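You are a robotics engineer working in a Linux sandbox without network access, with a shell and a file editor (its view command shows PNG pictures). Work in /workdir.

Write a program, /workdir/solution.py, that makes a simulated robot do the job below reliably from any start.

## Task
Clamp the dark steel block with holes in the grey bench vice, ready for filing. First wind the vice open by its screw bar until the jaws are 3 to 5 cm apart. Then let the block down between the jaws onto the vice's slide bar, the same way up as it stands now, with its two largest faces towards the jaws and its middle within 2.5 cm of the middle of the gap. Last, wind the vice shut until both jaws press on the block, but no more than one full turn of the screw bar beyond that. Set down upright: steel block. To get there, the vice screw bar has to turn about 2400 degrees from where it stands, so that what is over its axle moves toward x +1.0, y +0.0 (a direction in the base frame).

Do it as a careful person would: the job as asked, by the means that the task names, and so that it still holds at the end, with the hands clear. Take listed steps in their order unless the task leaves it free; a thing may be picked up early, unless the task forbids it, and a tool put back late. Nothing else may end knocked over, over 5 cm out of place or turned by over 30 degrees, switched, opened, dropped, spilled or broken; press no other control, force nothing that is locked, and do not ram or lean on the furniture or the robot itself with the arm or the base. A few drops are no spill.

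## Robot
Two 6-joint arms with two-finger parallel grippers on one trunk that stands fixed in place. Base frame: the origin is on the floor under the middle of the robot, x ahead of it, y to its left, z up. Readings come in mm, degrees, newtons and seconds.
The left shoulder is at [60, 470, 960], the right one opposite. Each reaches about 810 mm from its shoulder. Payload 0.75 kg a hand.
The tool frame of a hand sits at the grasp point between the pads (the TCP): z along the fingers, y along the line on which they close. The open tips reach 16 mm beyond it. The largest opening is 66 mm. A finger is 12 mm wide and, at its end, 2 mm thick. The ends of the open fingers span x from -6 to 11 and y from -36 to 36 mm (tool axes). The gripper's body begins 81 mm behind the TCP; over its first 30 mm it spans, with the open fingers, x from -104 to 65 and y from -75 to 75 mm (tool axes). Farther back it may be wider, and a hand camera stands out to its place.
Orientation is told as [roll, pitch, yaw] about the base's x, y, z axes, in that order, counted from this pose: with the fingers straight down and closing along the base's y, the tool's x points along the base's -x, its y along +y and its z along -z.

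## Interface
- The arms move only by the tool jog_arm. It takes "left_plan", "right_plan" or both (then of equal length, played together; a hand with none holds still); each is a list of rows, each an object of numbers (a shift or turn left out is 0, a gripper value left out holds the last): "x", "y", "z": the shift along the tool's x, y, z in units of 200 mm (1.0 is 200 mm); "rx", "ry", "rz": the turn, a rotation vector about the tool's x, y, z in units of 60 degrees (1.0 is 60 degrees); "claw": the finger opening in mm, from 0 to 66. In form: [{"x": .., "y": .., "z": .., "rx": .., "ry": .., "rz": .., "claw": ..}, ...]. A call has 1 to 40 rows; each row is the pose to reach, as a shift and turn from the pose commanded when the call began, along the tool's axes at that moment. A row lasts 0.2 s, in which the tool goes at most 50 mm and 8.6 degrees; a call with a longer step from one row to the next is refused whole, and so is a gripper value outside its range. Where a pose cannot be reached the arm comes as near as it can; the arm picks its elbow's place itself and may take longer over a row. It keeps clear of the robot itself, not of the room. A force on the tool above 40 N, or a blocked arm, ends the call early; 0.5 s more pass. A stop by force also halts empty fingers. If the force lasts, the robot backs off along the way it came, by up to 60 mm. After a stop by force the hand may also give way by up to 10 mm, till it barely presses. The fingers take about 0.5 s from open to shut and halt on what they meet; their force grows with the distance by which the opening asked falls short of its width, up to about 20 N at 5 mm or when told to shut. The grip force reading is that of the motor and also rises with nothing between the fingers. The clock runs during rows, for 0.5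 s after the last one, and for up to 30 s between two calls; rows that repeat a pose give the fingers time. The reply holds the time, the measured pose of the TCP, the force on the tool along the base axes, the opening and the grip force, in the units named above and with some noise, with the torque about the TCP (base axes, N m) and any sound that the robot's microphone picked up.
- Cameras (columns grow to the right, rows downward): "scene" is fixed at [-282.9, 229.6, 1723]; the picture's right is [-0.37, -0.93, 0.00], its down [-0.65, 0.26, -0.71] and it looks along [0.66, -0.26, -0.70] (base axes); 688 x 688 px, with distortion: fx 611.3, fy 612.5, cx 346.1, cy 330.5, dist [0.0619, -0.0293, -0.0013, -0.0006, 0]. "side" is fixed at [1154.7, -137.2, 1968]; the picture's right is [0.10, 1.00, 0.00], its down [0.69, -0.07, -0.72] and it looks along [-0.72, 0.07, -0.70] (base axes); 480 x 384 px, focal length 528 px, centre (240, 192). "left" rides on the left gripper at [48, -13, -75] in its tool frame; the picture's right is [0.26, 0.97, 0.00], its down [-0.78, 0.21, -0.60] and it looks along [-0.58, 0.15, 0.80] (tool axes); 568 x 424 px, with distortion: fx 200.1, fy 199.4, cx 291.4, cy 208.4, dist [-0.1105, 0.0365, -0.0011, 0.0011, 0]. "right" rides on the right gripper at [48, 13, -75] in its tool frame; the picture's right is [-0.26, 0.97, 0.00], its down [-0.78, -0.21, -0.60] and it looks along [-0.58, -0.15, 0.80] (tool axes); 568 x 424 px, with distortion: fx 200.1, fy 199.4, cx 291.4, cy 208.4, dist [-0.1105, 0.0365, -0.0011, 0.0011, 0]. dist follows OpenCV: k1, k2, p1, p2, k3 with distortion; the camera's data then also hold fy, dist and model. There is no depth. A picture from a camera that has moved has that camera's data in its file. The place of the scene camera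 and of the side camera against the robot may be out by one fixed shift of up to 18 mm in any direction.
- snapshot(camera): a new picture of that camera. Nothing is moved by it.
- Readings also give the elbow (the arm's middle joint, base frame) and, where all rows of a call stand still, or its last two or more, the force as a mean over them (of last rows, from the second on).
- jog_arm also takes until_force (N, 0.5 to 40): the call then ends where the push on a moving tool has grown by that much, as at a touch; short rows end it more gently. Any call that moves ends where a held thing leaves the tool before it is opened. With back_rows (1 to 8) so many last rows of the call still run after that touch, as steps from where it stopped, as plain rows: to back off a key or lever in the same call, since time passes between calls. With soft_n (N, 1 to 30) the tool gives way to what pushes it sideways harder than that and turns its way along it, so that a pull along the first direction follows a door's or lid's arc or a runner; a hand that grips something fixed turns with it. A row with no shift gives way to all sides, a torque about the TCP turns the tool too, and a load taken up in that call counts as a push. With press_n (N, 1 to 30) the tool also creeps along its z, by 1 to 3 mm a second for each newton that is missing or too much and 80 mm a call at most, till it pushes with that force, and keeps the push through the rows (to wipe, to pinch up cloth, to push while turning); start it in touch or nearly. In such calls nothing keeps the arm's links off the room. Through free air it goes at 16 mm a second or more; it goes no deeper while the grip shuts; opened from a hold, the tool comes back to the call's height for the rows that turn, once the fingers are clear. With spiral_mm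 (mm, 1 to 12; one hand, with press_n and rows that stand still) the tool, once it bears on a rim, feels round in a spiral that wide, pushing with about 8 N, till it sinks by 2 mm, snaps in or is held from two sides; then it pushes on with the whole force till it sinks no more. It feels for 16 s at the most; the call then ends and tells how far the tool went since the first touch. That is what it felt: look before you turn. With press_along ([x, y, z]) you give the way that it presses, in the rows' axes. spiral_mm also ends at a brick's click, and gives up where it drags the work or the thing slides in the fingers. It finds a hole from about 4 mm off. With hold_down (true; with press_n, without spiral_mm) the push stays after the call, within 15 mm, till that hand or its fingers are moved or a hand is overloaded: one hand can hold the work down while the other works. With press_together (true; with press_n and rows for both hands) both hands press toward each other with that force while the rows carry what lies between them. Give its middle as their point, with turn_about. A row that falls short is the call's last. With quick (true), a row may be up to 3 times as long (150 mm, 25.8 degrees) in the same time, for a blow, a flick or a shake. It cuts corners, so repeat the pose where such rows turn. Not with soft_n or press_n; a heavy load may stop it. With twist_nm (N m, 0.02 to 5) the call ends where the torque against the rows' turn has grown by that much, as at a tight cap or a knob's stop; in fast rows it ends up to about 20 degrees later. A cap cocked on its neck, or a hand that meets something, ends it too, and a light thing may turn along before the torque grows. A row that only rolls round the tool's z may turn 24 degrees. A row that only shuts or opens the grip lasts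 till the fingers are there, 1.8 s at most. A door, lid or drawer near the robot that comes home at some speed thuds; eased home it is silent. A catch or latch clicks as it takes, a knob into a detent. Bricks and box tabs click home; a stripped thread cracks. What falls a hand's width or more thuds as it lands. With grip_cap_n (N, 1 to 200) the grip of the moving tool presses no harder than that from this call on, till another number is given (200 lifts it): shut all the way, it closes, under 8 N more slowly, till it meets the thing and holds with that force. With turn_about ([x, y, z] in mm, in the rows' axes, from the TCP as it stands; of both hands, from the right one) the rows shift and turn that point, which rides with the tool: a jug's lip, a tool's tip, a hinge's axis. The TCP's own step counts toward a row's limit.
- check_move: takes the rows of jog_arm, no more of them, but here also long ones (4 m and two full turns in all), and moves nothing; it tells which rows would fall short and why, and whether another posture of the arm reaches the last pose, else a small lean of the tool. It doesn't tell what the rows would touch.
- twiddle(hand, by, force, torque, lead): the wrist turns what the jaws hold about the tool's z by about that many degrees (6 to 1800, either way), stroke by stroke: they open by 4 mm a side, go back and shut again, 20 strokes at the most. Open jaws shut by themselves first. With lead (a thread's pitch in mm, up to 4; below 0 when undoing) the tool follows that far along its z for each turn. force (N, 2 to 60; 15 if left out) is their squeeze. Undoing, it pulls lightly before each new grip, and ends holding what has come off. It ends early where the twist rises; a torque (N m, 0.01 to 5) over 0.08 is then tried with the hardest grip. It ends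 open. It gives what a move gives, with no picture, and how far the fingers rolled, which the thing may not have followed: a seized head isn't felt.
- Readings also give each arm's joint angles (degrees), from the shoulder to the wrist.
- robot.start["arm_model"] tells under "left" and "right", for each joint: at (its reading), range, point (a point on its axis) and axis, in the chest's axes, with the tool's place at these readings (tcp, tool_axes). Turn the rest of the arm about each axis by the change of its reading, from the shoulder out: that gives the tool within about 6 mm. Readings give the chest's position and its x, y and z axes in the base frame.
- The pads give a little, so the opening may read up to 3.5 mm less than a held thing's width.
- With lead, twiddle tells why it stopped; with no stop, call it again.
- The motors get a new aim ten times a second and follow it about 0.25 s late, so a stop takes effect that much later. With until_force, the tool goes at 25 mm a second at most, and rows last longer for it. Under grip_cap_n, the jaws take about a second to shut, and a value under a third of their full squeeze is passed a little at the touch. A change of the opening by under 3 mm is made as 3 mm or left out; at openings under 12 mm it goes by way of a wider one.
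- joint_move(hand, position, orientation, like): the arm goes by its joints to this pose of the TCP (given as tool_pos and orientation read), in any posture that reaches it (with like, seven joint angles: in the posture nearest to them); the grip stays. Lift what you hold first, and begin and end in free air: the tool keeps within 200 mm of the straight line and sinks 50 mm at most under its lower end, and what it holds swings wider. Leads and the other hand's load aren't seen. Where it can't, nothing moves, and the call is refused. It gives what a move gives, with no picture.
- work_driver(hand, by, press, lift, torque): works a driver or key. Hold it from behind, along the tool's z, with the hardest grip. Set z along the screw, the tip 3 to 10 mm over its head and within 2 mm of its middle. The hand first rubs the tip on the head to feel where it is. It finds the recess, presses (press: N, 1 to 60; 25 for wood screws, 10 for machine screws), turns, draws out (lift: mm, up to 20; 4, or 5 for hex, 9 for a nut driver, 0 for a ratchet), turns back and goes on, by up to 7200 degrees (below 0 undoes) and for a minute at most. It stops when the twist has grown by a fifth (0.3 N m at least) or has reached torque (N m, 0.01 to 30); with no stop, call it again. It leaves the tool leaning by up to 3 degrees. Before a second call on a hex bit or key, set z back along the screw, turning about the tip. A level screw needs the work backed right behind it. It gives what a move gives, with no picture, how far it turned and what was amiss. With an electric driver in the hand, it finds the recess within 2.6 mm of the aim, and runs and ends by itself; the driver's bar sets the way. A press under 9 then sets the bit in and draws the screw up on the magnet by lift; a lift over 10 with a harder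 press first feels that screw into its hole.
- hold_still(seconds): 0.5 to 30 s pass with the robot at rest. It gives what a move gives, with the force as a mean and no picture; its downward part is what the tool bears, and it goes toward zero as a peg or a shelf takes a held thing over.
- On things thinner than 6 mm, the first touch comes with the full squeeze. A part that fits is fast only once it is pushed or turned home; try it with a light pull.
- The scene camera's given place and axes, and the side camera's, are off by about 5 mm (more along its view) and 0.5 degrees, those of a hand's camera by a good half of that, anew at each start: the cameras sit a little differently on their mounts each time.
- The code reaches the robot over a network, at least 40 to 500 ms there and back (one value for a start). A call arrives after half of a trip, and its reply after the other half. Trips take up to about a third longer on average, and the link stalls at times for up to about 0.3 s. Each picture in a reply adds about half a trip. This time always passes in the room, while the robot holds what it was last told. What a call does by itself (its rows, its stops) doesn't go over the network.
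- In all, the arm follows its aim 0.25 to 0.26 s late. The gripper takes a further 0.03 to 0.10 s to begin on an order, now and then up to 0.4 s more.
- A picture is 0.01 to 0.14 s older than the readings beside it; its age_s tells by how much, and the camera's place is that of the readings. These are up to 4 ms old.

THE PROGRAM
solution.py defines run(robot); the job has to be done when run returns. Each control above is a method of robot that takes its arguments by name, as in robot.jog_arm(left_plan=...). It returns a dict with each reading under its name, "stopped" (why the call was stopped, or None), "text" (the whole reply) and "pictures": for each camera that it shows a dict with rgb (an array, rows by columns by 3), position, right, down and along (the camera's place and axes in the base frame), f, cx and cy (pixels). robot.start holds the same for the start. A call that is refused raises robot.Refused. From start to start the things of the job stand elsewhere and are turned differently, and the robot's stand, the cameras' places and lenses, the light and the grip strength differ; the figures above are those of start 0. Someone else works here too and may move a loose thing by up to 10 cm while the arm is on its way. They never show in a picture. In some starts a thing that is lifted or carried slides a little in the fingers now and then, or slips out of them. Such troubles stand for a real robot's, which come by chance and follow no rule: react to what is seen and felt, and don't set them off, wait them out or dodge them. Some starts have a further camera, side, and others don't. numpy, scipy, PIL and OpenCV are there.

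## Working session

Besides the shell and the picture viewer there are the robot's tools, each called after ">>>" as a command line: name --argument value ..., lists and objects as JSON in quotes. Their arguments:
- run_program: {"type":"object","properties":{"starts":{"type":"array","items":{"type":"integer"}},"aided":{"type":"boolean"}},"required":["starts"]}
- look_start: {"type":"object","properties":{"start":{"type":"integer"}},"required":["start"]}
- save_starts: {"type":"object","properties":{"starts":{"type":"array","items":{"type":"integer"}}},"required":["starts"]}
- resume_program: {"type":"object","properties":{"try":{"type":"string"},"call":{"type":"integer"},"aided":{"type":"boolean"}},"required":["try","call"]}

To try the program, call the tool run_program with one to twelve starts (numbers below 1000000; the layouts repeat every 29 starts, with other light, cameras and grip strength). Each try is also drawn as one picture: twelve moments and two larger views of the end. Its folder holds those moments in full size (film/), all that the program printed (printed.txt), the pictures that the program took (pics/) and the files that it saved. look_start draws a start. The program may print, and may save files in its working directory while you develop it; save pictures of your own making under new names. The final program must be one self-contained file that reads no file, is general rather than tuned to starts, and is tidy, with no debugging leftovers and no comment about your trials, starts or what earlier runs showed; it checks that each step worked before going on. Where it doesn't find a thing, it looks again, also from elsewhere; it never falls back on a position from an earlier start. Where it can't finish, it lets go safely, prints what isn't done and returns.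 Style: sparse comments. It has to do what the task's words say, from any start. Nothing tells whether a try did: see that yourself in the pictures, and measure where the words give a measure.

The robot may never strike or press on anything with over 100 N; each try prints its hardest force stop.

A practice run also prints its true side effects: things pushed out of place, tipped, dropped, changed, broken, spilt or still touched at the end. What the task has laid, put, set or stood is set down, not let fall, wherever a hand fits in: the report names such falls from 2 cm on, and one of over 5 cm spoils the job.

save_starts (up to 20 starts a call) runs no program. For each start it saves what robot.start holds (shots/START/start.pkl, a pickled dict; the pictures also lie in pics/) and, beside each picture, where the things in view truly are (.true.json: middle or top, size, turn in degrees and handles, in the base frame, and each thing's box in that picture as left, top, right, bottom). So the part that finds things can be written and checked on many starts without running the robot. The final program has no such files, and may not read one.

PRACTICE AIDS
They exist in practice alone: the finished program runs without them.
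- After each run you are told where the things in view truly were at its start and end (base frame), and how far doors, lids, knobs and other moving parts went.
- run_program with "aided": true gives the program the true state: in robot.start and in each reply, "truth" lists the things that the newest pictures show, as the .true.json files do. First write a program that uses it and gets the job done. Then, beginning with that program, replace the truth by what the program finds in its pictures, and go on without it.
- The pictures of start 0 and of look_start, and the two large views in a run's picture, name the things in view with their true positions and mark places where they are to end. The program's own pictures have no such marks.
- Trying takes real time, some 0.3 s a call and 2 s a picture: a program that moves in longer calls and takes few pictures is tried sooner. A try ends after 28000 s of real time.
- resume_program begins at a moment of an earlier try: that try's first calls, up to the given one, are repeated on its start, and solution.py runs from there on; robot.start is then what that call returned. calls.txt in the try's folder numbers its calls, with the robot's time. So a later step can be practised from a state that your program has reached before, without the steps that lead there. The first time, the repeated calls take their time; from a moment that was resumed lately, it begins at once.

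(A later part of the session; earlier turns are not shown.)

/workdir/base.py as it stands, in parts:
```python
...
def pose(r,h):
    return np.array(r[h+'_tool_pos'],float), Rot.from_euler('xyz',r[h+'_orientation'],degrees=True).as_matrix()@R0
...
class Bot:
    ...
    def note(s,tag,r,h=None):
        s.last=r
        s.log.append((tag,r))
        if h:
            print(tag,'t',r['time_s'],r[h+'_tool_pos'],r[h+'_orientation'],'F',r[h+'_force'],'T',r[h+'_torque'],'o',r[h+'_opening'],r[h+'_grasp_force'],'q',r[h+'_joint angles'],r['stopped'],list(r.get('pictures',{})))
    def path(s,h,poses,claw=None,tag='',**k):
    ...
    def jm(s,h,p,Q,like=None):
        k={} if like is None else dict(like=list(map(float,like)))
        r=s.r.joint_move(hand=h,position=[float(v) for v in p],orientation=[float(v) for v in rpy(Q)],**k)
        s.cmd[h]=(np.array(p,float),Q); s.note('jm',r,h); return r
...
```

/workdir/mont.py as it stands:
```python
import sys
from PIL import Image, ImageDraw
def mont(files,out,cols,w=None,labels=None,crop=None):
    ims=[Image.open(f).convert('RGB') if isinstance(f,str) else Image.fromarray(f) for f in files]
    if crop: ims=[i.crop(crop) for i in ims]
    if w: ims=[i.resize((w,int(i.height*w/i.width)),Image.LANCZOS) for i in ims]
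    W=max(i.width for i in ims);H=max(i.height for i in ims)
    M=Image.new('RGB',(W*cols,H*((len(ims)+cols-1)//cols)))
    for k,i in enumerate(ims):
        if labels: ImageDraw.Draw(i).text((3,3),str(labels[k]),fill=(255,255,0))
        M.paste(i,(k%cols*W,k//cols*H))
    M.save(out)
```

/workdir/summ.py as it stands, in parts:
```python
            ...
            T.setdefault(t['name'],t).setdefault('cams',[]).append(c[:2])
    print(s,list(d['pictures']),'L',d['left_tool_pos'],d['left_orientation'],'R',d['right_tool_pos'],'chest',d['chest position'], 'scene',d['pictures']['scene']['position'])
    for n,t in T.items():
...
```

View /workdir/v/a.png

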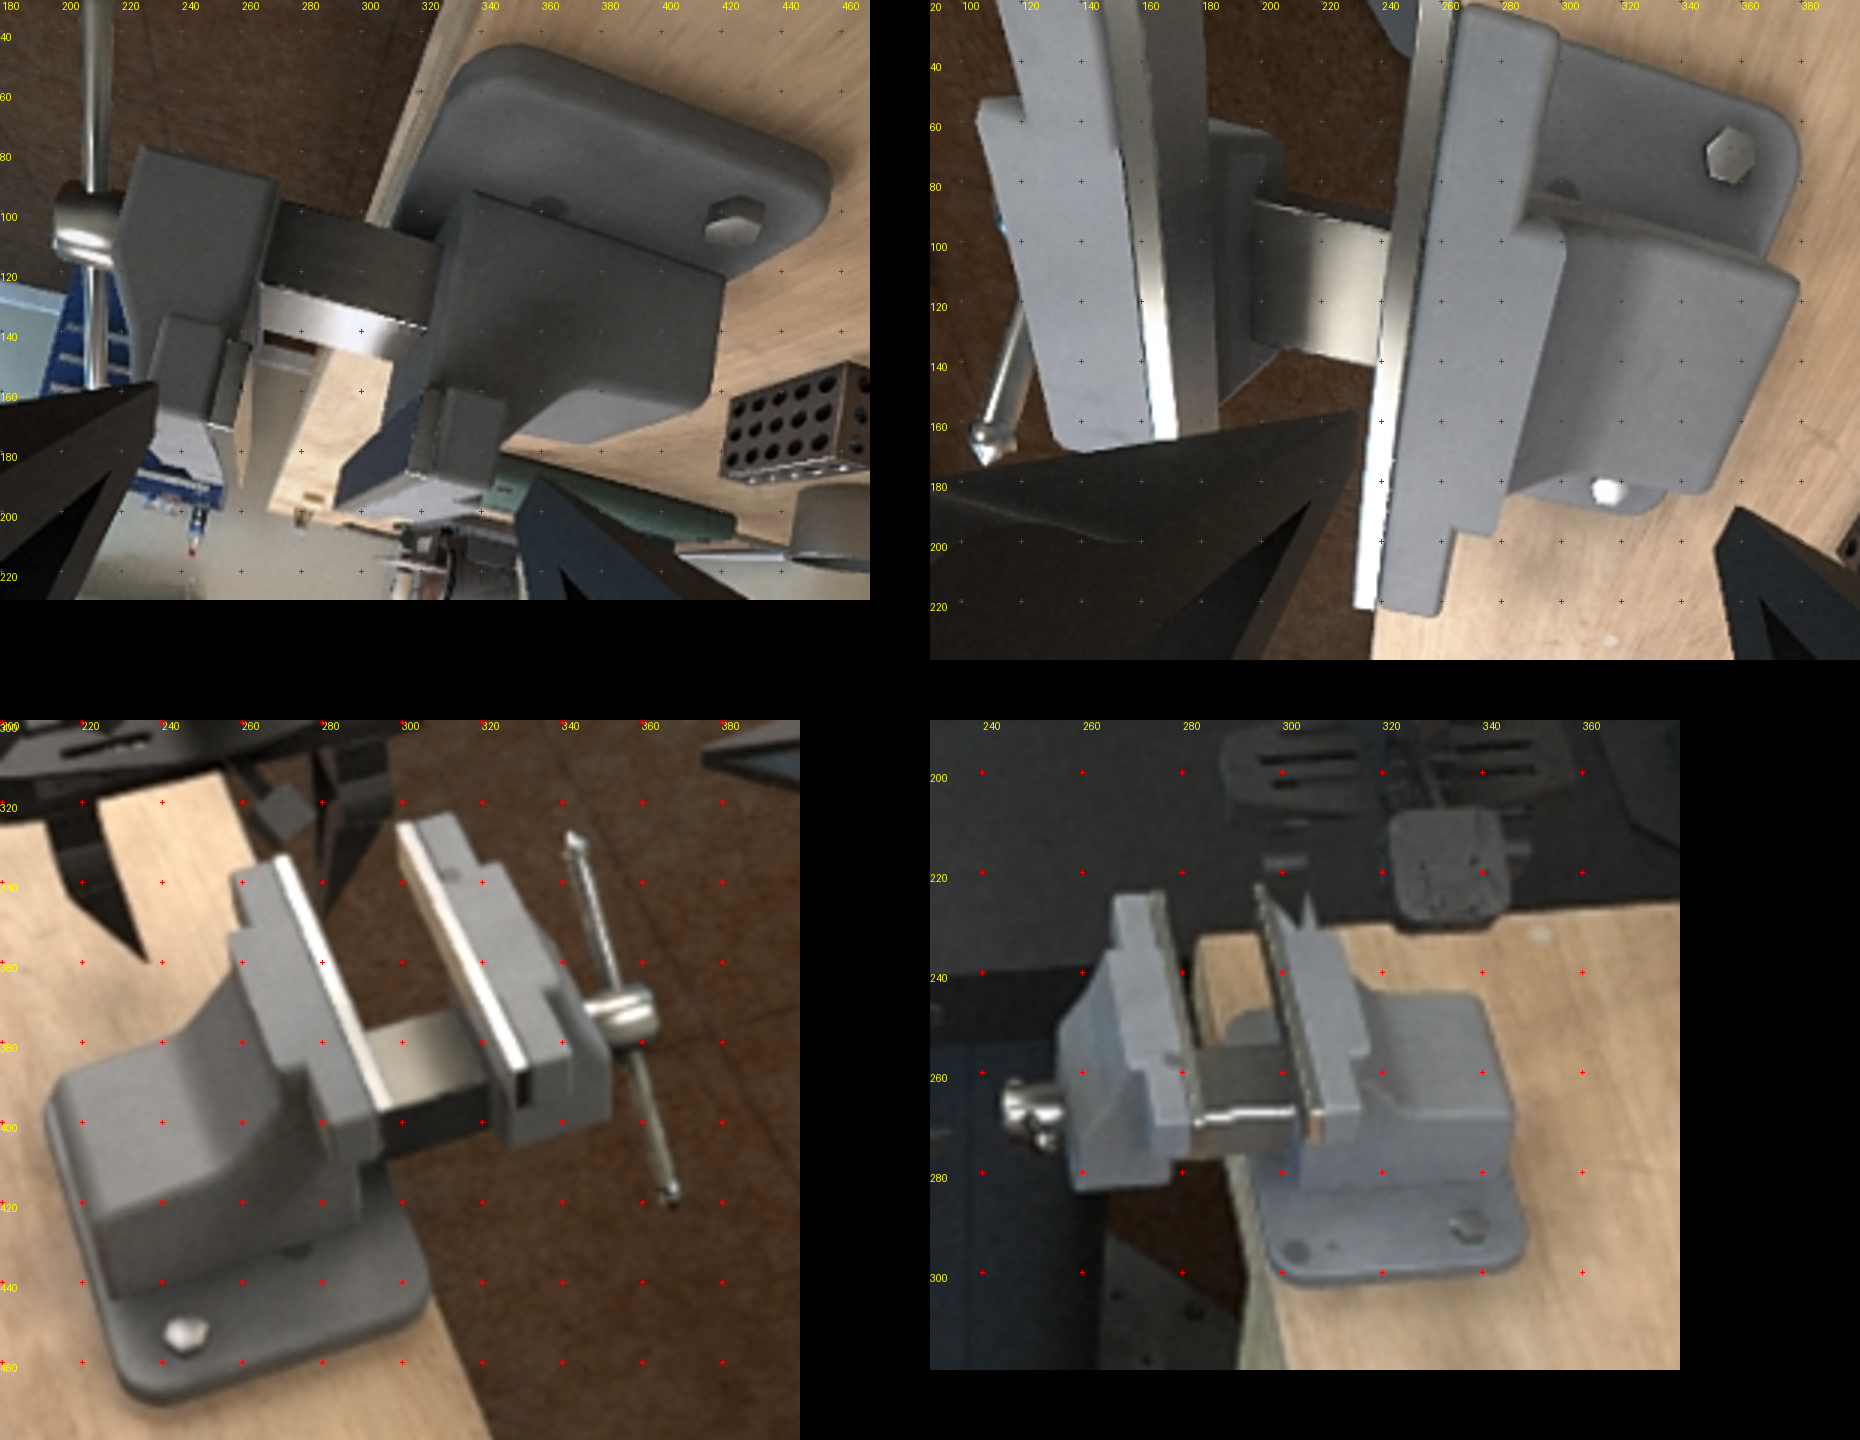

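```bash
cd /workdir; cat > vis.py <<'E'
import cv2
import numpy as np
from scipy.spatial.transform import Rotation as Rot


def unit(v):
    v = np.asarray(v, float)
    return v / np.maximum(np.linalg.norm(v, axis=-1, keepdims=True), 1e-9)


def turn(vector):
    return Rot.from_rotvec(vector).as_matrix()


def about(axis, degrees):
    return turn(np.eye(3)[axis] * np.radians(degrees))


class Prism:
    """A convex outline drawn out along one axis; its edges are looked for in the pictures."""

    def __init__(self, outline, axis, low, high, finish=0):
        outline = np.array(outline, float)
        self.corners = np.vstack([np.insert(outline, axis, end, axis=1) for end in (low, high)])
        self.finish = finish

    def moved(self, shift=(0, 0, 0), rotation=np.eye(3)):
        self.corners = self.corners @ rotation.T + shift
        return self

    def edges(self):
        n = len(self.corners) // 2
        i = np.arange(n)
        return np.c_[np.r_[i, i + n, i], np.r_[(i + 1) % n, (i + 1) % n + n, i + n]]

    def planes(self):
        low, high = np.split(self.corners, 2)
        normals = np.vstack([np.cross(np.roll(low, -1, 0) - low, high - low),
                             np.cross(low[1] - low[0], low[2] - low[0]),
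                             np.cross(high[1] - high[0], high[2] - high[0])])
        points = np.vstack([low, low[0], high[0]])
        normals = unit(normals) * np.sign(((points - self.corners.mean(0)) * normals).sum(1))[:, None]
        return normals, (normals * points).sum(1)


def rect(a0, a1, b0, b1):
    return [(a0, b0), (a1, b0), (a1, b1), (a0, b1)]


def circle(radius, sides=16, a=0, b=0):
    t = np.arange(sides) * 2 * np.pi / sides
    return np.c_[a + radius * np.cos(t), b + radius * np.sin(t)]


def cast(solids, eye, rays):
    """Distance, normal and finish of the first surface that each ray meets."""
    depth, normal, finish = np.full(len(rays), np.inf), np.zeros((len(rays), 3)), np.full(len(rays), -1)
    for solid in solids:
        normals, offsets = solid.planes()
        slope = rays @ normals.T
        t = (offsets - normals @ eye) / np.where(abs(slope) < 1e-9, 1e-9, slope)
        entry = np.where(slope <= -1e-9, t, -np.inf)
        near, far = entry.max(1), np.where(slope > -1e-9, t, np.inf).min(1)
        hit = (near < far) & (near > 0) & (near < depth)
        depth[hit], normal[hit], finish[hit] = near[hit], normals[entry[hit].argmax(1)], solid.finish
    return depth, normal, finish


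def visible_edges(solids, eye, spacing, screens=()):
    """Points on the edges that show from the eye, as two corner numbers and a share of the way."""
    corners = np.vstack([s.corners for s in solids])
    starts = np.cumsum([0] + [len(s.corners) for s in solids])
    pairs = np.vstack([s.edges() + k for s, k in zip(solids, starts)])
    a, b = unit(corners[pairs[:, 0]] - eye), unit(corners[pairs[:, 1]] - eye)
    counts = np.round(np.linalg.norm(a - b, axis=1) / spacing).astype(int)
    share = np.concatenate([(np.arange(n) + .5) / max(n, 1) for n in counts])
    pairs = np.repeat(pairs, counts, axis=0)
    points, along = edge_points(corners, (pairs, share))
    rays, reach = unit(points - eye), np.linalg.norm(points - eye, axis=1)
    aside = unit(np.cross(rays, along)) * (.25 / reach)[:, None]
    (d1, n1, f1), (d2, n2, f2) = (cast(solids, eye, unit(rays + s * aside)) for s in (1, -1))
    keep = abs(np.minimum(d1, d2) - reach) < 2.5
    keep &= (f1 != f2) | ((n1 * n2).sum(1) < .8) | (np.maximum(d1, d2) > reach + 8)
    keep &= cast(screens, eye, rays)[0] > reach
    return pairs[keep], share[keep]


def edge_points(corners, samples):
    pairs, share = samples
    a, b = corners[pairs[:, 0]], corners[pairs[:, 1]]
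    return a + (b - a) * share[:, None], unit(b - a)


class View:
    def __init__(self, picture):
        self.rgb = picture['rgb']
        self.eye = np.array(picture['position'], float)
        u, _, vt = np.linalg.svd(np.array([picture['right'], picture['down'], picture['along']], float).T)
        self.axes = u @ vt
        self.focal = np.array([picture['f'], picture.get('fy', picture['f'])])
        self.centre = np.array([picture['cx'], picture['cy']])
        self.dist = np.array(picture.get('dist', np.zeros(5)), float)
        self.size = np.array(self.rgb.shape[1::-1])
        self.tone = cv2.GaussianBlur(np.log(self.rgb.astype(np.float32) + 25), (0, 0), .7)
        mix = np.array([[.5, .6, .5], [1.4, 0, -1.4], [-.7, 1.4, -.7]], np.float32)
        gx, gy = (cv2.Scharr(self.tone @ mix.T, -1, *d, scale=1 / 32) for d in ((1, 0), (0, 1)))
        self.tensor = np.dstack([(gx * gx - gy * gy).sum(2), 2 * (gx * gy).sum(2)])
        self.maps = {}

    def project(self, points):
        c = (points - self.eye) @ self.axes
        z = np.maximum(c[..., 2], 1)
        x, y = c[..., 0] / z, c[..., 1] / z
        k1, k2, p1, p2, k3 = self.dist
        r = np.minimum(x * x + y * y, 4)
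        gain = 1 + r * (k1 + r * (k2 + r * k3))
        u = x * gain + 2 * p1 * x * y + p2 * (r + 2 * x * x)
        v = y * gain + p1 * (r + 2 * y * y) + 2 * p2 * x * y
        return np.stack([u, v], -1) * self.focal + self.centre

    def inside(self, pixels, margin=2):
        return ((pixels > margin) & (pixels < self.size - 1 - margin)).all(-1)

    def normals(self, points, along):
        t = unit(self.project(points + along) - self.project(points))
        return np.stack([-t[..., 1], t[..., 0]], -1)

    @staticmethod
    def read(image, pixels):
        flat = pixels.reshape(pixels.shape[0], -1, 2).astype(np.float32)
        return cv2.remap(image, flat, None, cv2.INTER_LINEAR).reshape(pixels.shape[:-1] + image.shape[2:])

    @staticmethod
    def strength(tensor, normals):
        nx, ny = normals[..., 0], normals[..., 1]
        e = np.sqrt(np.maximum(2 * (tensor[..., 0] * (nx * nx - ny * ny) + tensor[..., 1] * 2 * nx * ny)
                               - np.linalg.norm(tensor, axis=-1), 0))
        return e

    def edge_maps(self, slack):
        """For twelve directions: how much of an edge lies within the slack of each pixel."""
        if slack not in self.maps:
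            layers = []
            for a in np.arange(12) * np.pi / 12:
                e = self.strength(self.tensor, np.array([np.cos(a), np.sin(a)], np.float32))
                e = e * e / (e * e + .04 ** 2)
                wide = cv2.GaussianBlur(e, (0, 0), slack)
                layers.append(np.sqrt(wide * min(slack, 3)) - .5 * np.sqrt(cv2.GaussianBlur(e, (0, 0), 3 * slack + 3) * min(slack, 3)))
            self.maps[slack] = np.array(layers)
        return self.maps[slack]

    def match(self, points, normals, slack):
        """Mean edge score of each set of points."""
        pixels = self.project(points)
        u, v = np.moveaxis(np.clip(np.rint(pixels), 0, self.size - 1).astype(int), -1, 0)
        layer = np.rint(np.arctan2(normals[..., 1], normals[..., 0]) * 12 / np.pi).astype(int) % 12
        return (self.edge_maps(slack)[layer, v, u] * self.inside(pixels)).mean(-1)

    def nearest_edges(self, pixels, normals, reach):
        """How far along its normal each pixel lies from the likeliest edge, and how clear that edge is."""
        steps = np.arange(-reach - 1, reach + 1.01, .5)
        line = pixels[:, None] + steps[:, None] * normals[:, None]
        tangents = normals[:, None, ::-1] * [1, -1]
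        e = self.strength(sum(self.read(self.tensor, line + k * tangents) for k in (-1.2, 0, 1.2)) / 3, normals[:, None])
        e = cv2.GaussianBlur(e, (3, 1), 0)
        before, here, after = e[:, :-2], e[:, 1:-1], e[:, 2:]
        clear = here ** 2 / (here ** 2 + .025 ** 2) * ((here >= before) & (here > after))
        best = (clear * here ** .3 * np.exp(-(steps[1:-1] / reach) ** 2)).argmax(1)
        before, here, after, clear = (q[np.arange(len(e)), best] for q in (before, here, after, clear))
        shift = steps[1:-1][best] + np.clip(.25 * (before - after) / np.minimum(before - 2 * here + after, -1e-9), -.5, .5)
        return shift, clear * self.inside(pixels)
E
cat > model.py <<'E'
from vis import *
PAR=dict(W=71,Ht=123.8,Hj=97,yh=26,yh2=26,yb=34.3,yb2=37.3,wb=37.2,wb2=37.2,yr=115.6,Hr=66.6,bx=68.4,by=91.5,bz=20.1,br=9,Lb=72,Lk=80,yhub=88.5,bw=85.7,by0=-8.1,by1=120.8,bt=12.6,yf=56.3,Hf=69.3,yk=42.7,Hk=94.4,ybar=76.5,Hb=30,
 yp=7,yp2=7,y0=1,y02=1,Hp=100,Wp=71,Htp=123.8,yi=8,yi2=10,yc=62,ws=22,Hs=64,Hs0=28,rh=15.5,rb=4.5,rk=6.5,Ha=46,rc=18)
def vice(p,gap=0,ang=0):
    globals().update(p)
    q=np.radians([0,30,60,90])
    arc=np.c_[np.cos(q),np.sin(q)]*rc
    base=np.vstack([arc+[bw-rc,by1-rc],arc[::-1]*[-1,1]+[-bw+rc,by1-rc],-arc+[-bw+rc,by0+rc],arc[::-1]*[1,-1]+[bw-rc,by0+rc]])
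    fixed=[Prism(base,2,0,bt),Prism(rect(yi2,yr,bt-1,Hr),0,-wb2,wb2),Prism([(yi2,Hr-1),(yc,Hr-1),(yb2,Ht),(yi2,Ht)],0,-wb2,wb2),
      Prism(rect(yp2,yh2,Hj,Ht),0,-W,W),Prism(rect(y02,yp2,Hp,Htp),0,-Wp,Wp,1)]+[Prism(circle(br,12,s*bx,by),2,bt,bz,1) for s in(-1,1)]
    mov=[Prism([(-yi,Hb),(-yi,Hk),(-yk,Hk),(-yf,Hf),(-yf,Hb)],0,-wb,wb),Prism([(-yi,Hk-1),(-yi,Ht),(-yb,Ht),(-yk,Hk-1)],0,-wb,wb),
      Prism(rect(-yh,-yp,Hj,Ht),0,-W,W),Prism(rect(-yp,-y0,Hp,Htp),0,-Wp,Wp,1),Prism(rect(-yi-1,110,Hs0,Hs),0,-ws,ws,1),Prism(circle(rh,16,0,Ha),1,-yhub,-yf,1)]
    bar=[Prism(circle(rb,12),0,-Lb,Lb,1),Prism(circle(rk,12),0,Lb,Lk,1),Prism(circle(rk,12),0,-Lk,-Lb,1)]
    mov+=[s.moved([0,-ybar,Ha],about(1,ang)) for s in bar]
    return fixed+[s.moved([0,-gap,0]) for s in mov]
def finger_screens(p,R,opening):
    out=[]
    for s in (-1,1):
        f=Prism([(-3,21),(-3,-70),(50,-70),(45,-25),(5,21)],0,-14,12).moved([0,opening/2,0])
        f.corners[f.corners[:,2]<0,0]*=1.5
        f.corners*=[1,s,1]
        out.append(f.moved(p,R))
    return out
E
cat > dev.py <<'E'
from model import *
import pickle,json
from base import pose
from PIL import Image
from mont import mont
def corners(S): return np.vstack([s.corners for s in S])
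def place(S,x,c):
    R=turn(x[3:6]); return [s.moved(-c).moved(c+x[:3],R) for s in S]
def draw(v,S,screens=(),k=3,pad=20,box=None):
    sm=visible_edges(S,v.eye,1.5/v.focal[0],screens); P,T=edge_points(corners(S),sm); uv=v.project(P); uv=uv[v.inside(uv)]
    if box is None:
        lo=np.maximum(uv.min(0)-pad,0).astype(int);hi=np.minimum(uv.max(0)+pad,v.size).astype(int)
    else: lo,hi=np.array(box[:2]),np.array(box[2:])
    k=k if k<50 else k/max(hi-lo)
    im=cv2.resize(v.rgb[lo[1]:hi[1],lo[0]:hi[0]],None,fx=k,fy=k,interpolation=cv2.INTER_CUBIC)
    for u in (uv-lo+.5)*k: cv2.circle(im,(int(u[0]),int(u[1])),1 if k>2.5 else 0,(255,0,0),-1)
    return im
def logviews(run):
    L=pickle.load(open(f'runs/{run}/log.pkl','rb')); out=[];last=None
    for t,r in L:
        if t=='cmd': continue
        if 'left_tool_pos' in r: last=r
        for c,p in r.get('pictures',{}).items():
            out.append((c,p,last,r))
    return out
E
python3 -c "
from dev import *
V=logviews('005_start0'); print(len(V)); print(V[0][3].keys(), V[0][3]['text'], V[0][1].keys())"
```

```text
20
dict_keys(['stopped', 'text', 'taken', 'truth', 'pictures']) taken dict_keys(['position', 'right', 'down', 'along', 'f', 'cx', 'cy', 'fy', 'dist', 'model', 'age_s', 'rgb'])
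```

```bash
cd /workdir; cat >> vis.py <<'E'


def posed(build, state):
    """A model at a state: position, rotation vector, then the model's own variables."""
    return [s.moved(state[:3], turn(state[3:6])) for s in build(*state[6:])]


def corners_of(solids):
    return np.vstack([s.corners for s in solids])


def outline(view, build, state, screens, pixels=4):
    """Visible edge points, their directions, and how the points move with each variable."""
    solids = posed(build, state)
    samples = visible_edges(solids, view.eye, pixels / view.focal[0], screens)
    points, along = edge_points(corners_of(solids), samples)
    keep = view.inside(view.project(points), -30)
    samples = samples[0][keep], samples[1][keep]
    points, along = points[keep], along[keep]
    slopes = [np.tile(e, (len(points), 1)) for e in np.eye(3)]
    for e in np.eye(len(state))[3:] * 1e-3:
        slopes.append((edge_points(corners_of(posed(build, state + e)), samples)[0] - points) * 1e3)
    return points, along, np.array(slopes)


def refine(view, build, state, prior, spread, screens=(), reaches=(5, 3, 2)):
    """Pulls the model's edges onto the picture's; gives the state and the share of edges found."""
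    for reach in reaches:
        start, along, slopes = outline(view, build, state, screens, 3)
        if len(start) < 15:
            return state, 0.
        pixels, normals = view.project(start), view.normals(start, along)
        small = np.minimum(spread, [.1] * 3 + [1e-3] * 3 + [1e-2] * (len(state) - 6))
        jacobian = ((view.project(start + slopes * small[:, None, None]) - pixels) * normals).sum(-1).T / small
        step = np.zeros(len(state))
        for _ in range(3):
            moved = jacobian @ step
            shift, clear = view.nearest_edges(pixels + moved[:, None] * normals, normals, reach)
            for _ in range(4):
                miss = moved + shift - jacobian @ step
                weight = clear / (1 + (miss / (.3 * reach)) ** 2) * .5
                step = np.linalg.solve(jacobian.T @ (jacobian * weight[:, None]) + np.diag(spread ** -2.),
                                       jacobian.T @ (weight * (moved + shift)) + (prior - state) / spread ** 2)
        state = state + step
    seen = view.inside(pixels)
    return state, (clear * np.exp(-(miss / 1.2) ** 2)).sum() / max(seen.sum(), .6 * len(seen))


def search(view, build, prior, spread, screens=(), tries=4):
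    """Random search round the prior, narrowing in on the best few states, each then refined."""
    points, along, slopes = outline(view, build, prior, screens, 5)
    if len(points) < 15:
        return prior, 0.
    normals, random = view.normals(points, along), np.random.default_rng(0)
    slopes = slopes.reshape(len(prior), -1)

    def score(steps, slack):
        moved = points + (steps @ slopes).reshape(len(steps), -1, 3)
        return view.match(moved, normals, slack) - .002 * ((steps / spread) ** 2).sum(1)

    steps = random.normal(size=(4000, len(prior))) * spread
    steps[:, 3:] *= .5
    steps = steps[np.argsort(-score(steps, 3))[:24]]
    for slack, scale in ((3, .3), (3, .2), (1.5, .15), (1.5, .1), (1.5, .06)):
        near = steps[:, None] + random.normal(size=(len(steps), 60, len(prior))) * spread * scale
        near[:, 0] = steps
        marks = score(near.reshape(-1, len(prior)), slack).reshape(len(steps), -1)
        steps = near[np.arange(len(steps)), marks.argmax(1)][np.argsort(-marks.max(1))]
    found = [refine(view, build, prior + step, prior, spread, screens) for step in steps[:tries]]
    return max(found, key=lambda f: f[1])
E
cat > t1.py <<'E'
from dev import *
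import time
def tr(r,n): return [t for t in r['truth'] if t['name']==n][0]
data=[]
for run in ('003_start0','004_start0','005_start0'):
    for c,p,last,r in logviews(run):
        try: ang=tr(r,'vice screw bar')['now']
        except: continue
        sc=[]
        if c in('left','right'): sc=finger_screens(*pose(last,c),last[c+'_opening'])
        data.append((c,p,sc,np.array([350,98,926.]),ang/60,ang))
for s in range(40):
    d=pickle.load(open(f'shots/{s}/start.pkl','rb'))
    T=[t for t in json.load(open(f'shots/{s}/pics/000_scene.true.json'))['things'] if t['name']=='vice jaw'][0]['centre']
    for c in ('scene','left'):
        data.append((c,d['pictures'][c],finger_screens(*pose(d,c),66) if c=='left' else [],np.array([T[0],T[1],926.]),0,0))
out=[];ims=[];lab=[]
for i,(c,p,sc,o,gap,ang) in enumerate(data):
    v=View(p); t=time.time()
    build=lambda:[s.moved([0,0,-46]) for s in vice(PAR,gap,ang)]
    spread=np.array([14,14,14,.05,.05,.05]) if c in('left','right') else np.array([12,12,12,.01,.01,.01])
    x,q=search(v,build,np.r_[o,0,0,0],spread,sc)
    print(i,c,(x[:3]-o).round(1),np.degrees(x[3:]).round(1),round(q,2),round(time.time()-t,2))
    out.append((c,p,sc,o,gap,ang,x,q))
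    if q>0: ims.append(draw(v,posed(build,x),sc,k=440));lab.append(f'{i} {q:.2f}')
pickle.dump(out,open('fits.pkl','wb'))
mont(ims[:12],'v/a.png',4,None,lab);mont(ims[34:46],'v/b.png',4,None,lab[34:])
E
python3 t1.py > t1.out; head -70 t1.out
```

```text
0 right [ 41.  -17.6  19.4] [-2.  -1.6 -3.3] 0.59 0.76
1 right [ 36.4 -14.2  17.4] [ 2.5 -1.5 -4.6] 0.54 0.61
2 right [ 34.8 -14.6  13.9] [ 1.7 -1.9 -5.6] 0.61 0.69
3 right [ 30.4 -14.7  13.3] [ 1.9 -1.5 -5.4] 0.53 0.83
4 scene [  8.4 -17.   10.6] [ 0.  -0.8 -0.3] 0.66 1.01
5 side [  1.5 -13.2  -3.9] [-0.3  0.3  0.3] 0.59 0.55
6 right [ 29.3 -11.   18.6] [ 2.4 -1.3 -3.9] 0.56 0.63
7 right [ 29.3 -20.1  15.9] [ 1.7 -0.3 -3.2] 0.52 0.64
8 right [ 28.4 -12.5  19.6] [ 2.6 -0.6 -4. ] 0.64 0.73
9 left [ 5.4  9.3 -0.2] [2.2 0.4 1.1] 0.65 0.9
10 left [7.4 8.7 0.1] [ 1.3 -0.   0.8] 0.67 0.8
11 left [5.2 7.3 0.9] [ 2.  -0.5  0.9] 0.58 1.01
12 left [ 6.4  7.3 -1.9] [1.4 0.3 1.1] 0.53 0.71
13 left [3.7 6.3 1.8] [-2.2  1.9  0.2] 0.61 0.54
14 left [ 6.8  0.7 -6.3] [-1.4  0.7  0.1] 0.73 0.53
15 scene [  8.5 -17.1  10.5] [ 0.  -0.8 -0.3] 0.66 1.01
16 side [  1.5 -13.2  -3.8] [-0.4  0.4  0.3] 0.59 0.52
17 right [ 35.8 -19.2   9.8] [ 1.7 -1.5 -5.7] 0.54 0.77
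18 right [ 32.9 -18.8   9.5] [ 1.7 -1.4 -6.1] 0.53 0.84
19 left [5.3 9.7 0.1] [2.2 0.3 1. ] 0.65 0.87
20 right [ 25.3 -12.    7.4] [ 1.7  0.6 -0.6] 0.49 0.85
21 left [ 5.2  9.4 -0. ] [1.9 0.3 1. ] 0.65 0.89
22 right [ 31.1 -18.3   9.3] [ 1.8 -1.3 -6.4] 0.56 0.81
23 left [ 5.3  9.6 -0.1] [2.  0.4 1. ] 0.66 0.82
24 left [ 5.5  9.6 -0.3] [1.8 0.4 1.1] 0.66 0.84
25 left [ 5.5  8.9 -0.3] [1.3 0.4 1.1] 0.67 0.89
26 left [ 5.5  8.8 -0. ] [1.3 0.4 1.2] 0.66 0.88
27 left [5.6 8.9 0. ] [1.5 0.2 1.1] 0.65 0.94
28 left [ 5.5  9.  -0.2] [1.6 0.4 1.1] 0.66 0.84
29 left [ 5.5  8.8 -0.6] [1.5 0.4 1. ] 0.66 0.84
30 right [ 30.3 -18.3   9.6] [ 1.9 -1.3 -5.3] 0.53 0.8
31 left [ 5.4  9.3 -0.5] [1.8 0.4 1. ] 0.65 0.92
32 right [ 31.6 -18.3   9.2] [ 1.  -1.4 -3.7] 0.51 0.79
33 left [5.3 8.9 0.1] [1.5 0.2 1.1] 0.65 0.88
34 right [ 32.3 -18.1   9.3] [ 0.8 -1.5 -4.1] 0.49 0.82
35 left [5.6 8.1 0.8] [1.1 0.3 1.2] 0.65 0.85
36 right [ 33.9 -15.3   9.2] [ 1.  -0.9 -3.5] 0.48 0.77
37 left [5.4 7.7 1.8] [0.9 0.2 1. ] 0.66 0.91
38 right [ 34.2 -18.1   9.4] [ 1.1 -1.7 -4.5] 0.49 0.77
39 left [5.4 7.7 1.6] [0.8 0.1 1. ] 0.65 0.84
40 right [ 42.4 -15.2  15.8] [ 1.5 -2.  -5.3] 0.56 0.62
41 right [32.3 -9.8 20.6] [ 2.2 -1.3 -3.9] 0.52 0.67
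42 left [5.3 7.8 1.9] [1.1 0.1 1.1] 0.69 0.95
43 left [6.8 8.4 1.4] [ 1.1 -0.1  0.7] 0.72 0.85
44 left [5.4 7.2 3. ] [ 2.  -0.2  1.1] 0.63 1.11
45 left [3.5 8.4 1.5] [ 1.6 -0.   1. ] 0.57 1.04
46 left [4.8 5.9 0.4] [0.5 0.7 1. ] 0.64 0.91
47 scene [  6.  -16.2  13.8] [ 0.2 -0.8 -0.2] 0.68 1.1
48 side [  3.1 -14.1  -2.3] [-0.   0.3  0.2] 0.57 0.55
49 left [9.5 7.6 6.5] [ 0.5 -1.1  1.6] 0.56 0.83
50 scene [  8.1 -17.   11. ] [ 0.  -0.8 -0.3] 0.66 1.02
51 left [ 6.5  9.8 -4.7] [1.9 0.8 1.1] 0.72 0.6
52 scene [  9.8 -12.6 -10.8] [ 0.   0.2 -0.1] 0.6 0.88
53 left [-0.4  5.8 -6.5] [ 2.6 -0.9 -1.5] 0.68 0.6
54 scene [-6.6 -2.7 -4.8] [-0.2  0.6  0.5] 0.55 0.9
55 left [ -6.8  14.7 -15.1] [2.  3.1 2.4] 0.66 0.54
56 scene [ 20.3 -10.1  -6. ] [ 0.2 -0.4 -0.4] 0.69 0.93
57 left [-2.  18.2 -9.8] [ 3.3 -0.4  0.2] 0.65 0.64
58 scene [  8.4 -14.8  -5. ] [ 0.3  0.5 -0. ] 0.61 0.95
59 left [ 3.4 -5.3  9.5] [-0.3 -1.3  0.6] 0.73 0.46
60 scene [-17.6   1.7  -7.2] [ 0.8  0.1 -0.1] 0.63 0.94
61 left [14.6  2.3 -3.6] [ 1.2 -0.8 -0.8] 0.72 0.49
62 scene [-9.5  6.1 -4.5] [ 0.8  0.  -0.1] 0.61 0.95
63 left [-4.4  3.1 -8.2] [0.5 1.8 0.8] 0.64 0.5
64 scene [ 22.5 -12.6  -0. ] [0.4 0.3 0.2] 0.57 1.1
65 left [ 7.4 10.9 -3.4] [1.4 0.6 2.6] 0.62 0.51
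66 scene [-4.8  0.3 10.7] [ 0.1  0.2 -0.2] 0.57 0.85
67 left [  1.9  16.3 -12.1] [2.9 0.4 1.1] 0.72 0.55
68 scene [ -5.9 -13.4  15.6] [0.3 0.4 0. ] 0.54 0.95
69 left [-12.9 -22.1  -1.8] [-2.1  2.5 -1.5] 0.66 0.49
```

View /workdir/v/a.png

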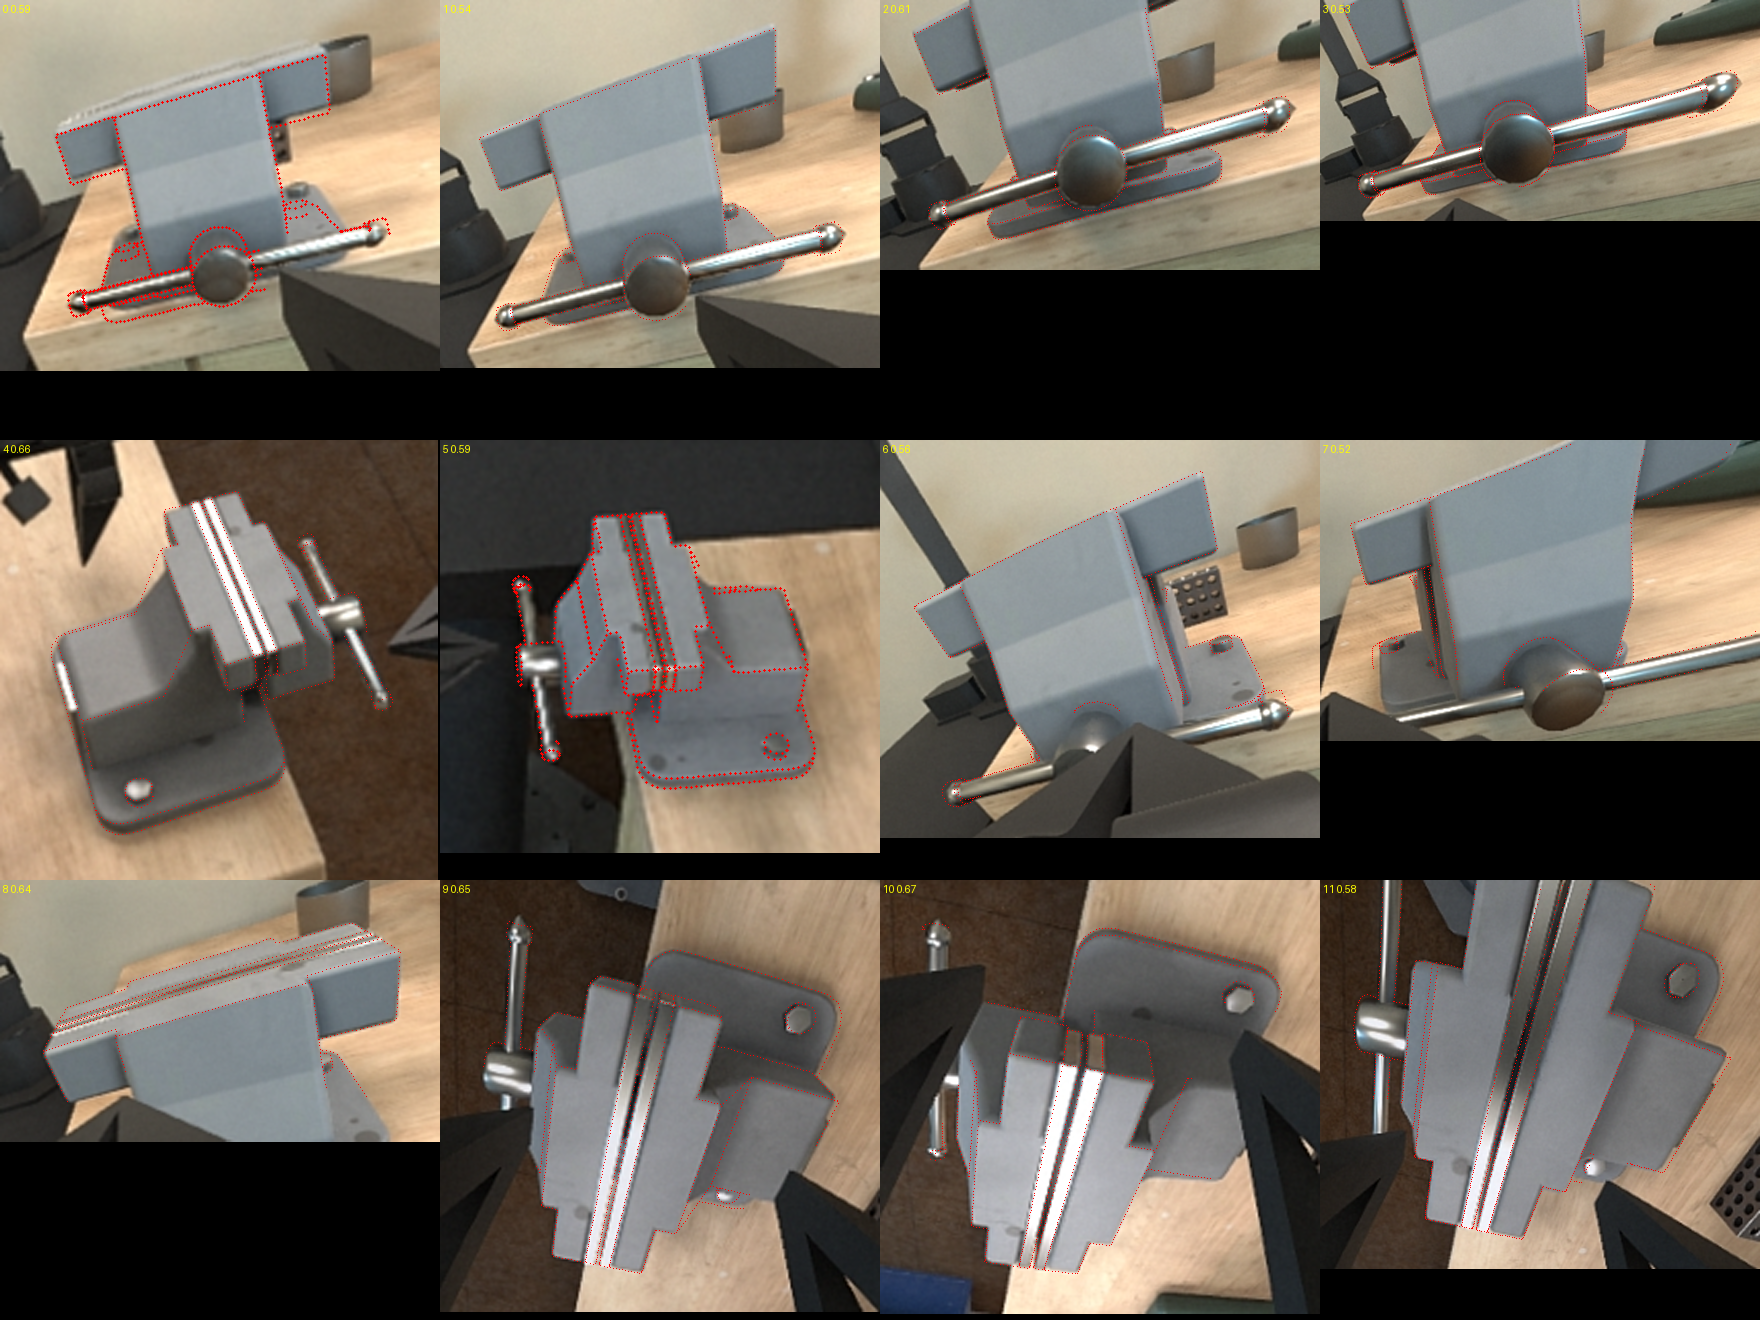

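```bash
cd /workdir; cat > cal.py <<'E'
from dev import *
import sys
F=pickle.load(open('fits.pkl','rb'))
F=[list(f) for i,f in enumerate(F) if f[7]>.45 and not (24<=i<=29 or i in(15,16,21,23,50))]
par=dict(PAR)
keys=[k for k in par if k not in('Ha','y02')]
p0=np.array([par[k] for k in keys],float); p=p0.copy()
for it,reach in enumerate((4,3,3,2,2,2)):
    H=np.eye(len(p))/4.**2; g=(p0-p)/4.**2; keep=[];Q=[]
    for f in F:
        c,pic,sc,o,gap,ang,x,q=f; v=View(pic)
        def build(*a):
            d=dict(zip(keys,a),Ha=46); d['y02']=d['y0']
            return [s.moved([0,0,-46]) for s in vice(d,gap,ang)]
        st=np.r_[x,p]
        P,T,S=outline(v,build,st,sc,3)
        uv=v.project(P);n=v.normals(P,T)
        small=np.r_[[.1]*3,[1e-3]*3,[.1]*len(p)]
        J=((v.project(P+S*small[:,None,None])-uv)*n).sum(-1).T/small
        sh,cl=v.nearest_edges(uv,n,reach)
        w=cl/(1+(sh/(.35*reach))**2)*.2
        sp=np.array([20,20,15,.05,.05,.05]) if c in('left','right') else np.array([10,10,10,.009,.009,.009])
        A=J.T@(J*w[:,None]);bb=J.T@(w*sh)
        A[:6,:6]+=np.diag(sp**-2.);bb[:6]+=(np.r_[o,0,0,0]-x)/sp**2
        Ai=np.linalg.inv(A[:6,:6])
        H+=A[6:,6:]-A[6:,:6]@Ai@A[:6,6:]; g+=bb[6:]-A[6:,:6]@Ai@bb[:6]
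        keep.append((Ai,A[:6,6:],bb[:6]));Q.append((cl*np.exp(-(sh/1.2)**2)).mean())
    d=np.linalg.solve(H,g);p+=d
    for f,(Ai,B,b6) in zip(F,keep): f[6]=f[6]+Ai@(b6-B@d)
    print(it,np.mean(Q),flush=True)
par.update({k:round(float(a),1) for k,a in zip(keys,p)});par['y02']=par['y0'];print(par)
print(dict(zip(keys,np.sqrt(np.diag(np.linalg.inv(H))).round(1).tolist())))
for c in('scene','left'): print(c,np.mean([f[6][:3]-f[3] for f in F[-79:] if f[0]==c],0),np.std([f[6][:3]-f[3] for f in F[-79:] if f[0]==c],0))
json.dump(par,open('par.json','w'))
ims=[]
for f in [F[i] for i in (1,3,6,7,9,11,13,17,33,35,36,38)]:
    c,pic,sc,o,gap,ang,x,q=f
    ims.append(draw(View(pic),posed(lambda:[s.moved([0,0,-46]) for s in vice(par,gap,ang)],x),sc,k=470))
mont(ims,'v/a.png',4)
E
time python3 cal.py
```

```text
0 0.6151564987900304
1 0.6592885201153106
2 0.6687853506515306
3 0.6748922301568073
4 0.6779835938744165
5 0.6803106013789898
{'W': 71.3, 'Ht': 123.7, 'Hj': 97.1, 'yh': 25.7, 'yh2': 26.5, 'yb': 34.5, 'yb2': 37.5, 'wb': 36.9, 'wb2': 38.4, 'yr': 115.4, 'Hr': 68.0, 'bx': 67.3, 'by': 91.5, 'bz': 20.8, 'br': 8.3, 'Lb': 72.1, 'Lk': 79.7, 'yhub': 87.2, 'bw': 85.2, 'by0': -8.6, 'by1': 121.5, 'bt': 11.3, 'yf': 56.3, 'Hf': 69.0, 'yk': 42.2, 'Hk': 92.2, 'ybar': 75.1, 'Hb': 29.9, 'yp': 7.5, 'yp2': 7.7, 'y0': 1.5, 'y02': 1.5, 'Hp': 100.1, 'Wp': 71.6, 'Htp': 123.9, 'yi': 9.1, 'yi2': 10.5, 'yc': 62.1, 'ws': 21.4, 'Hs': 60.7, 'Hs0': 27.7, 'rh': 13.9, 'rb': 4.5, 'rk': 5.7, 'Ha': 46, 'rc': 19.8}
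{'W': 0.1, 'Ht': 0.2, 'Hj': 0.2, 'yh': 0.1, 'yh2': 0.1, 'yb': 0.1, 'yb2': 0.1, 'wb': 0.1, 'wb2': 0.1, 'yr': 0.2, 'Hr': 0.3, 'bx': 0.2, 'by': 0.2, 'bz': 0.3, 'br': 0.1, 'Lb': 0.3, 'Lk': 0.3, 'yhub': 0.2, 'bw': 0.1, 'by0': 0.2, 'by1': 0.3, 'bt': 0.1, 'yf': 0.2, 'Hf': 0.8, 'yk': 0.5, 'Hk': 1.2, 'ybar': 0.2, 'Hb': 0.2, 'yp': 0.1, 'yp2': 0.1, 'y0': 0.0, 'Hp': 0.3, 'Wp': 0.2, 'Htp': 0.2, 'yi': 0.4, 'yi2': 0.3, 'yc': 0.3, 'ws': 0.2, 'Hs': 0.4, 'Hs0': 0.6, 'rh': 0.1, 'rb': 0.0, 'rk': 0.1, 'rc': 0.3}
scene [-4.00468341 -4.54201685  0.36756902] [10.67704549  8.31089216  5.61531806]
left [ 0.49733609 -0.18485079 -1.10067105] [ 9.14292572 13.66688437  8.93442109]
real	0m48.041s
user	1m29.278s
sys	0m1.483s
```

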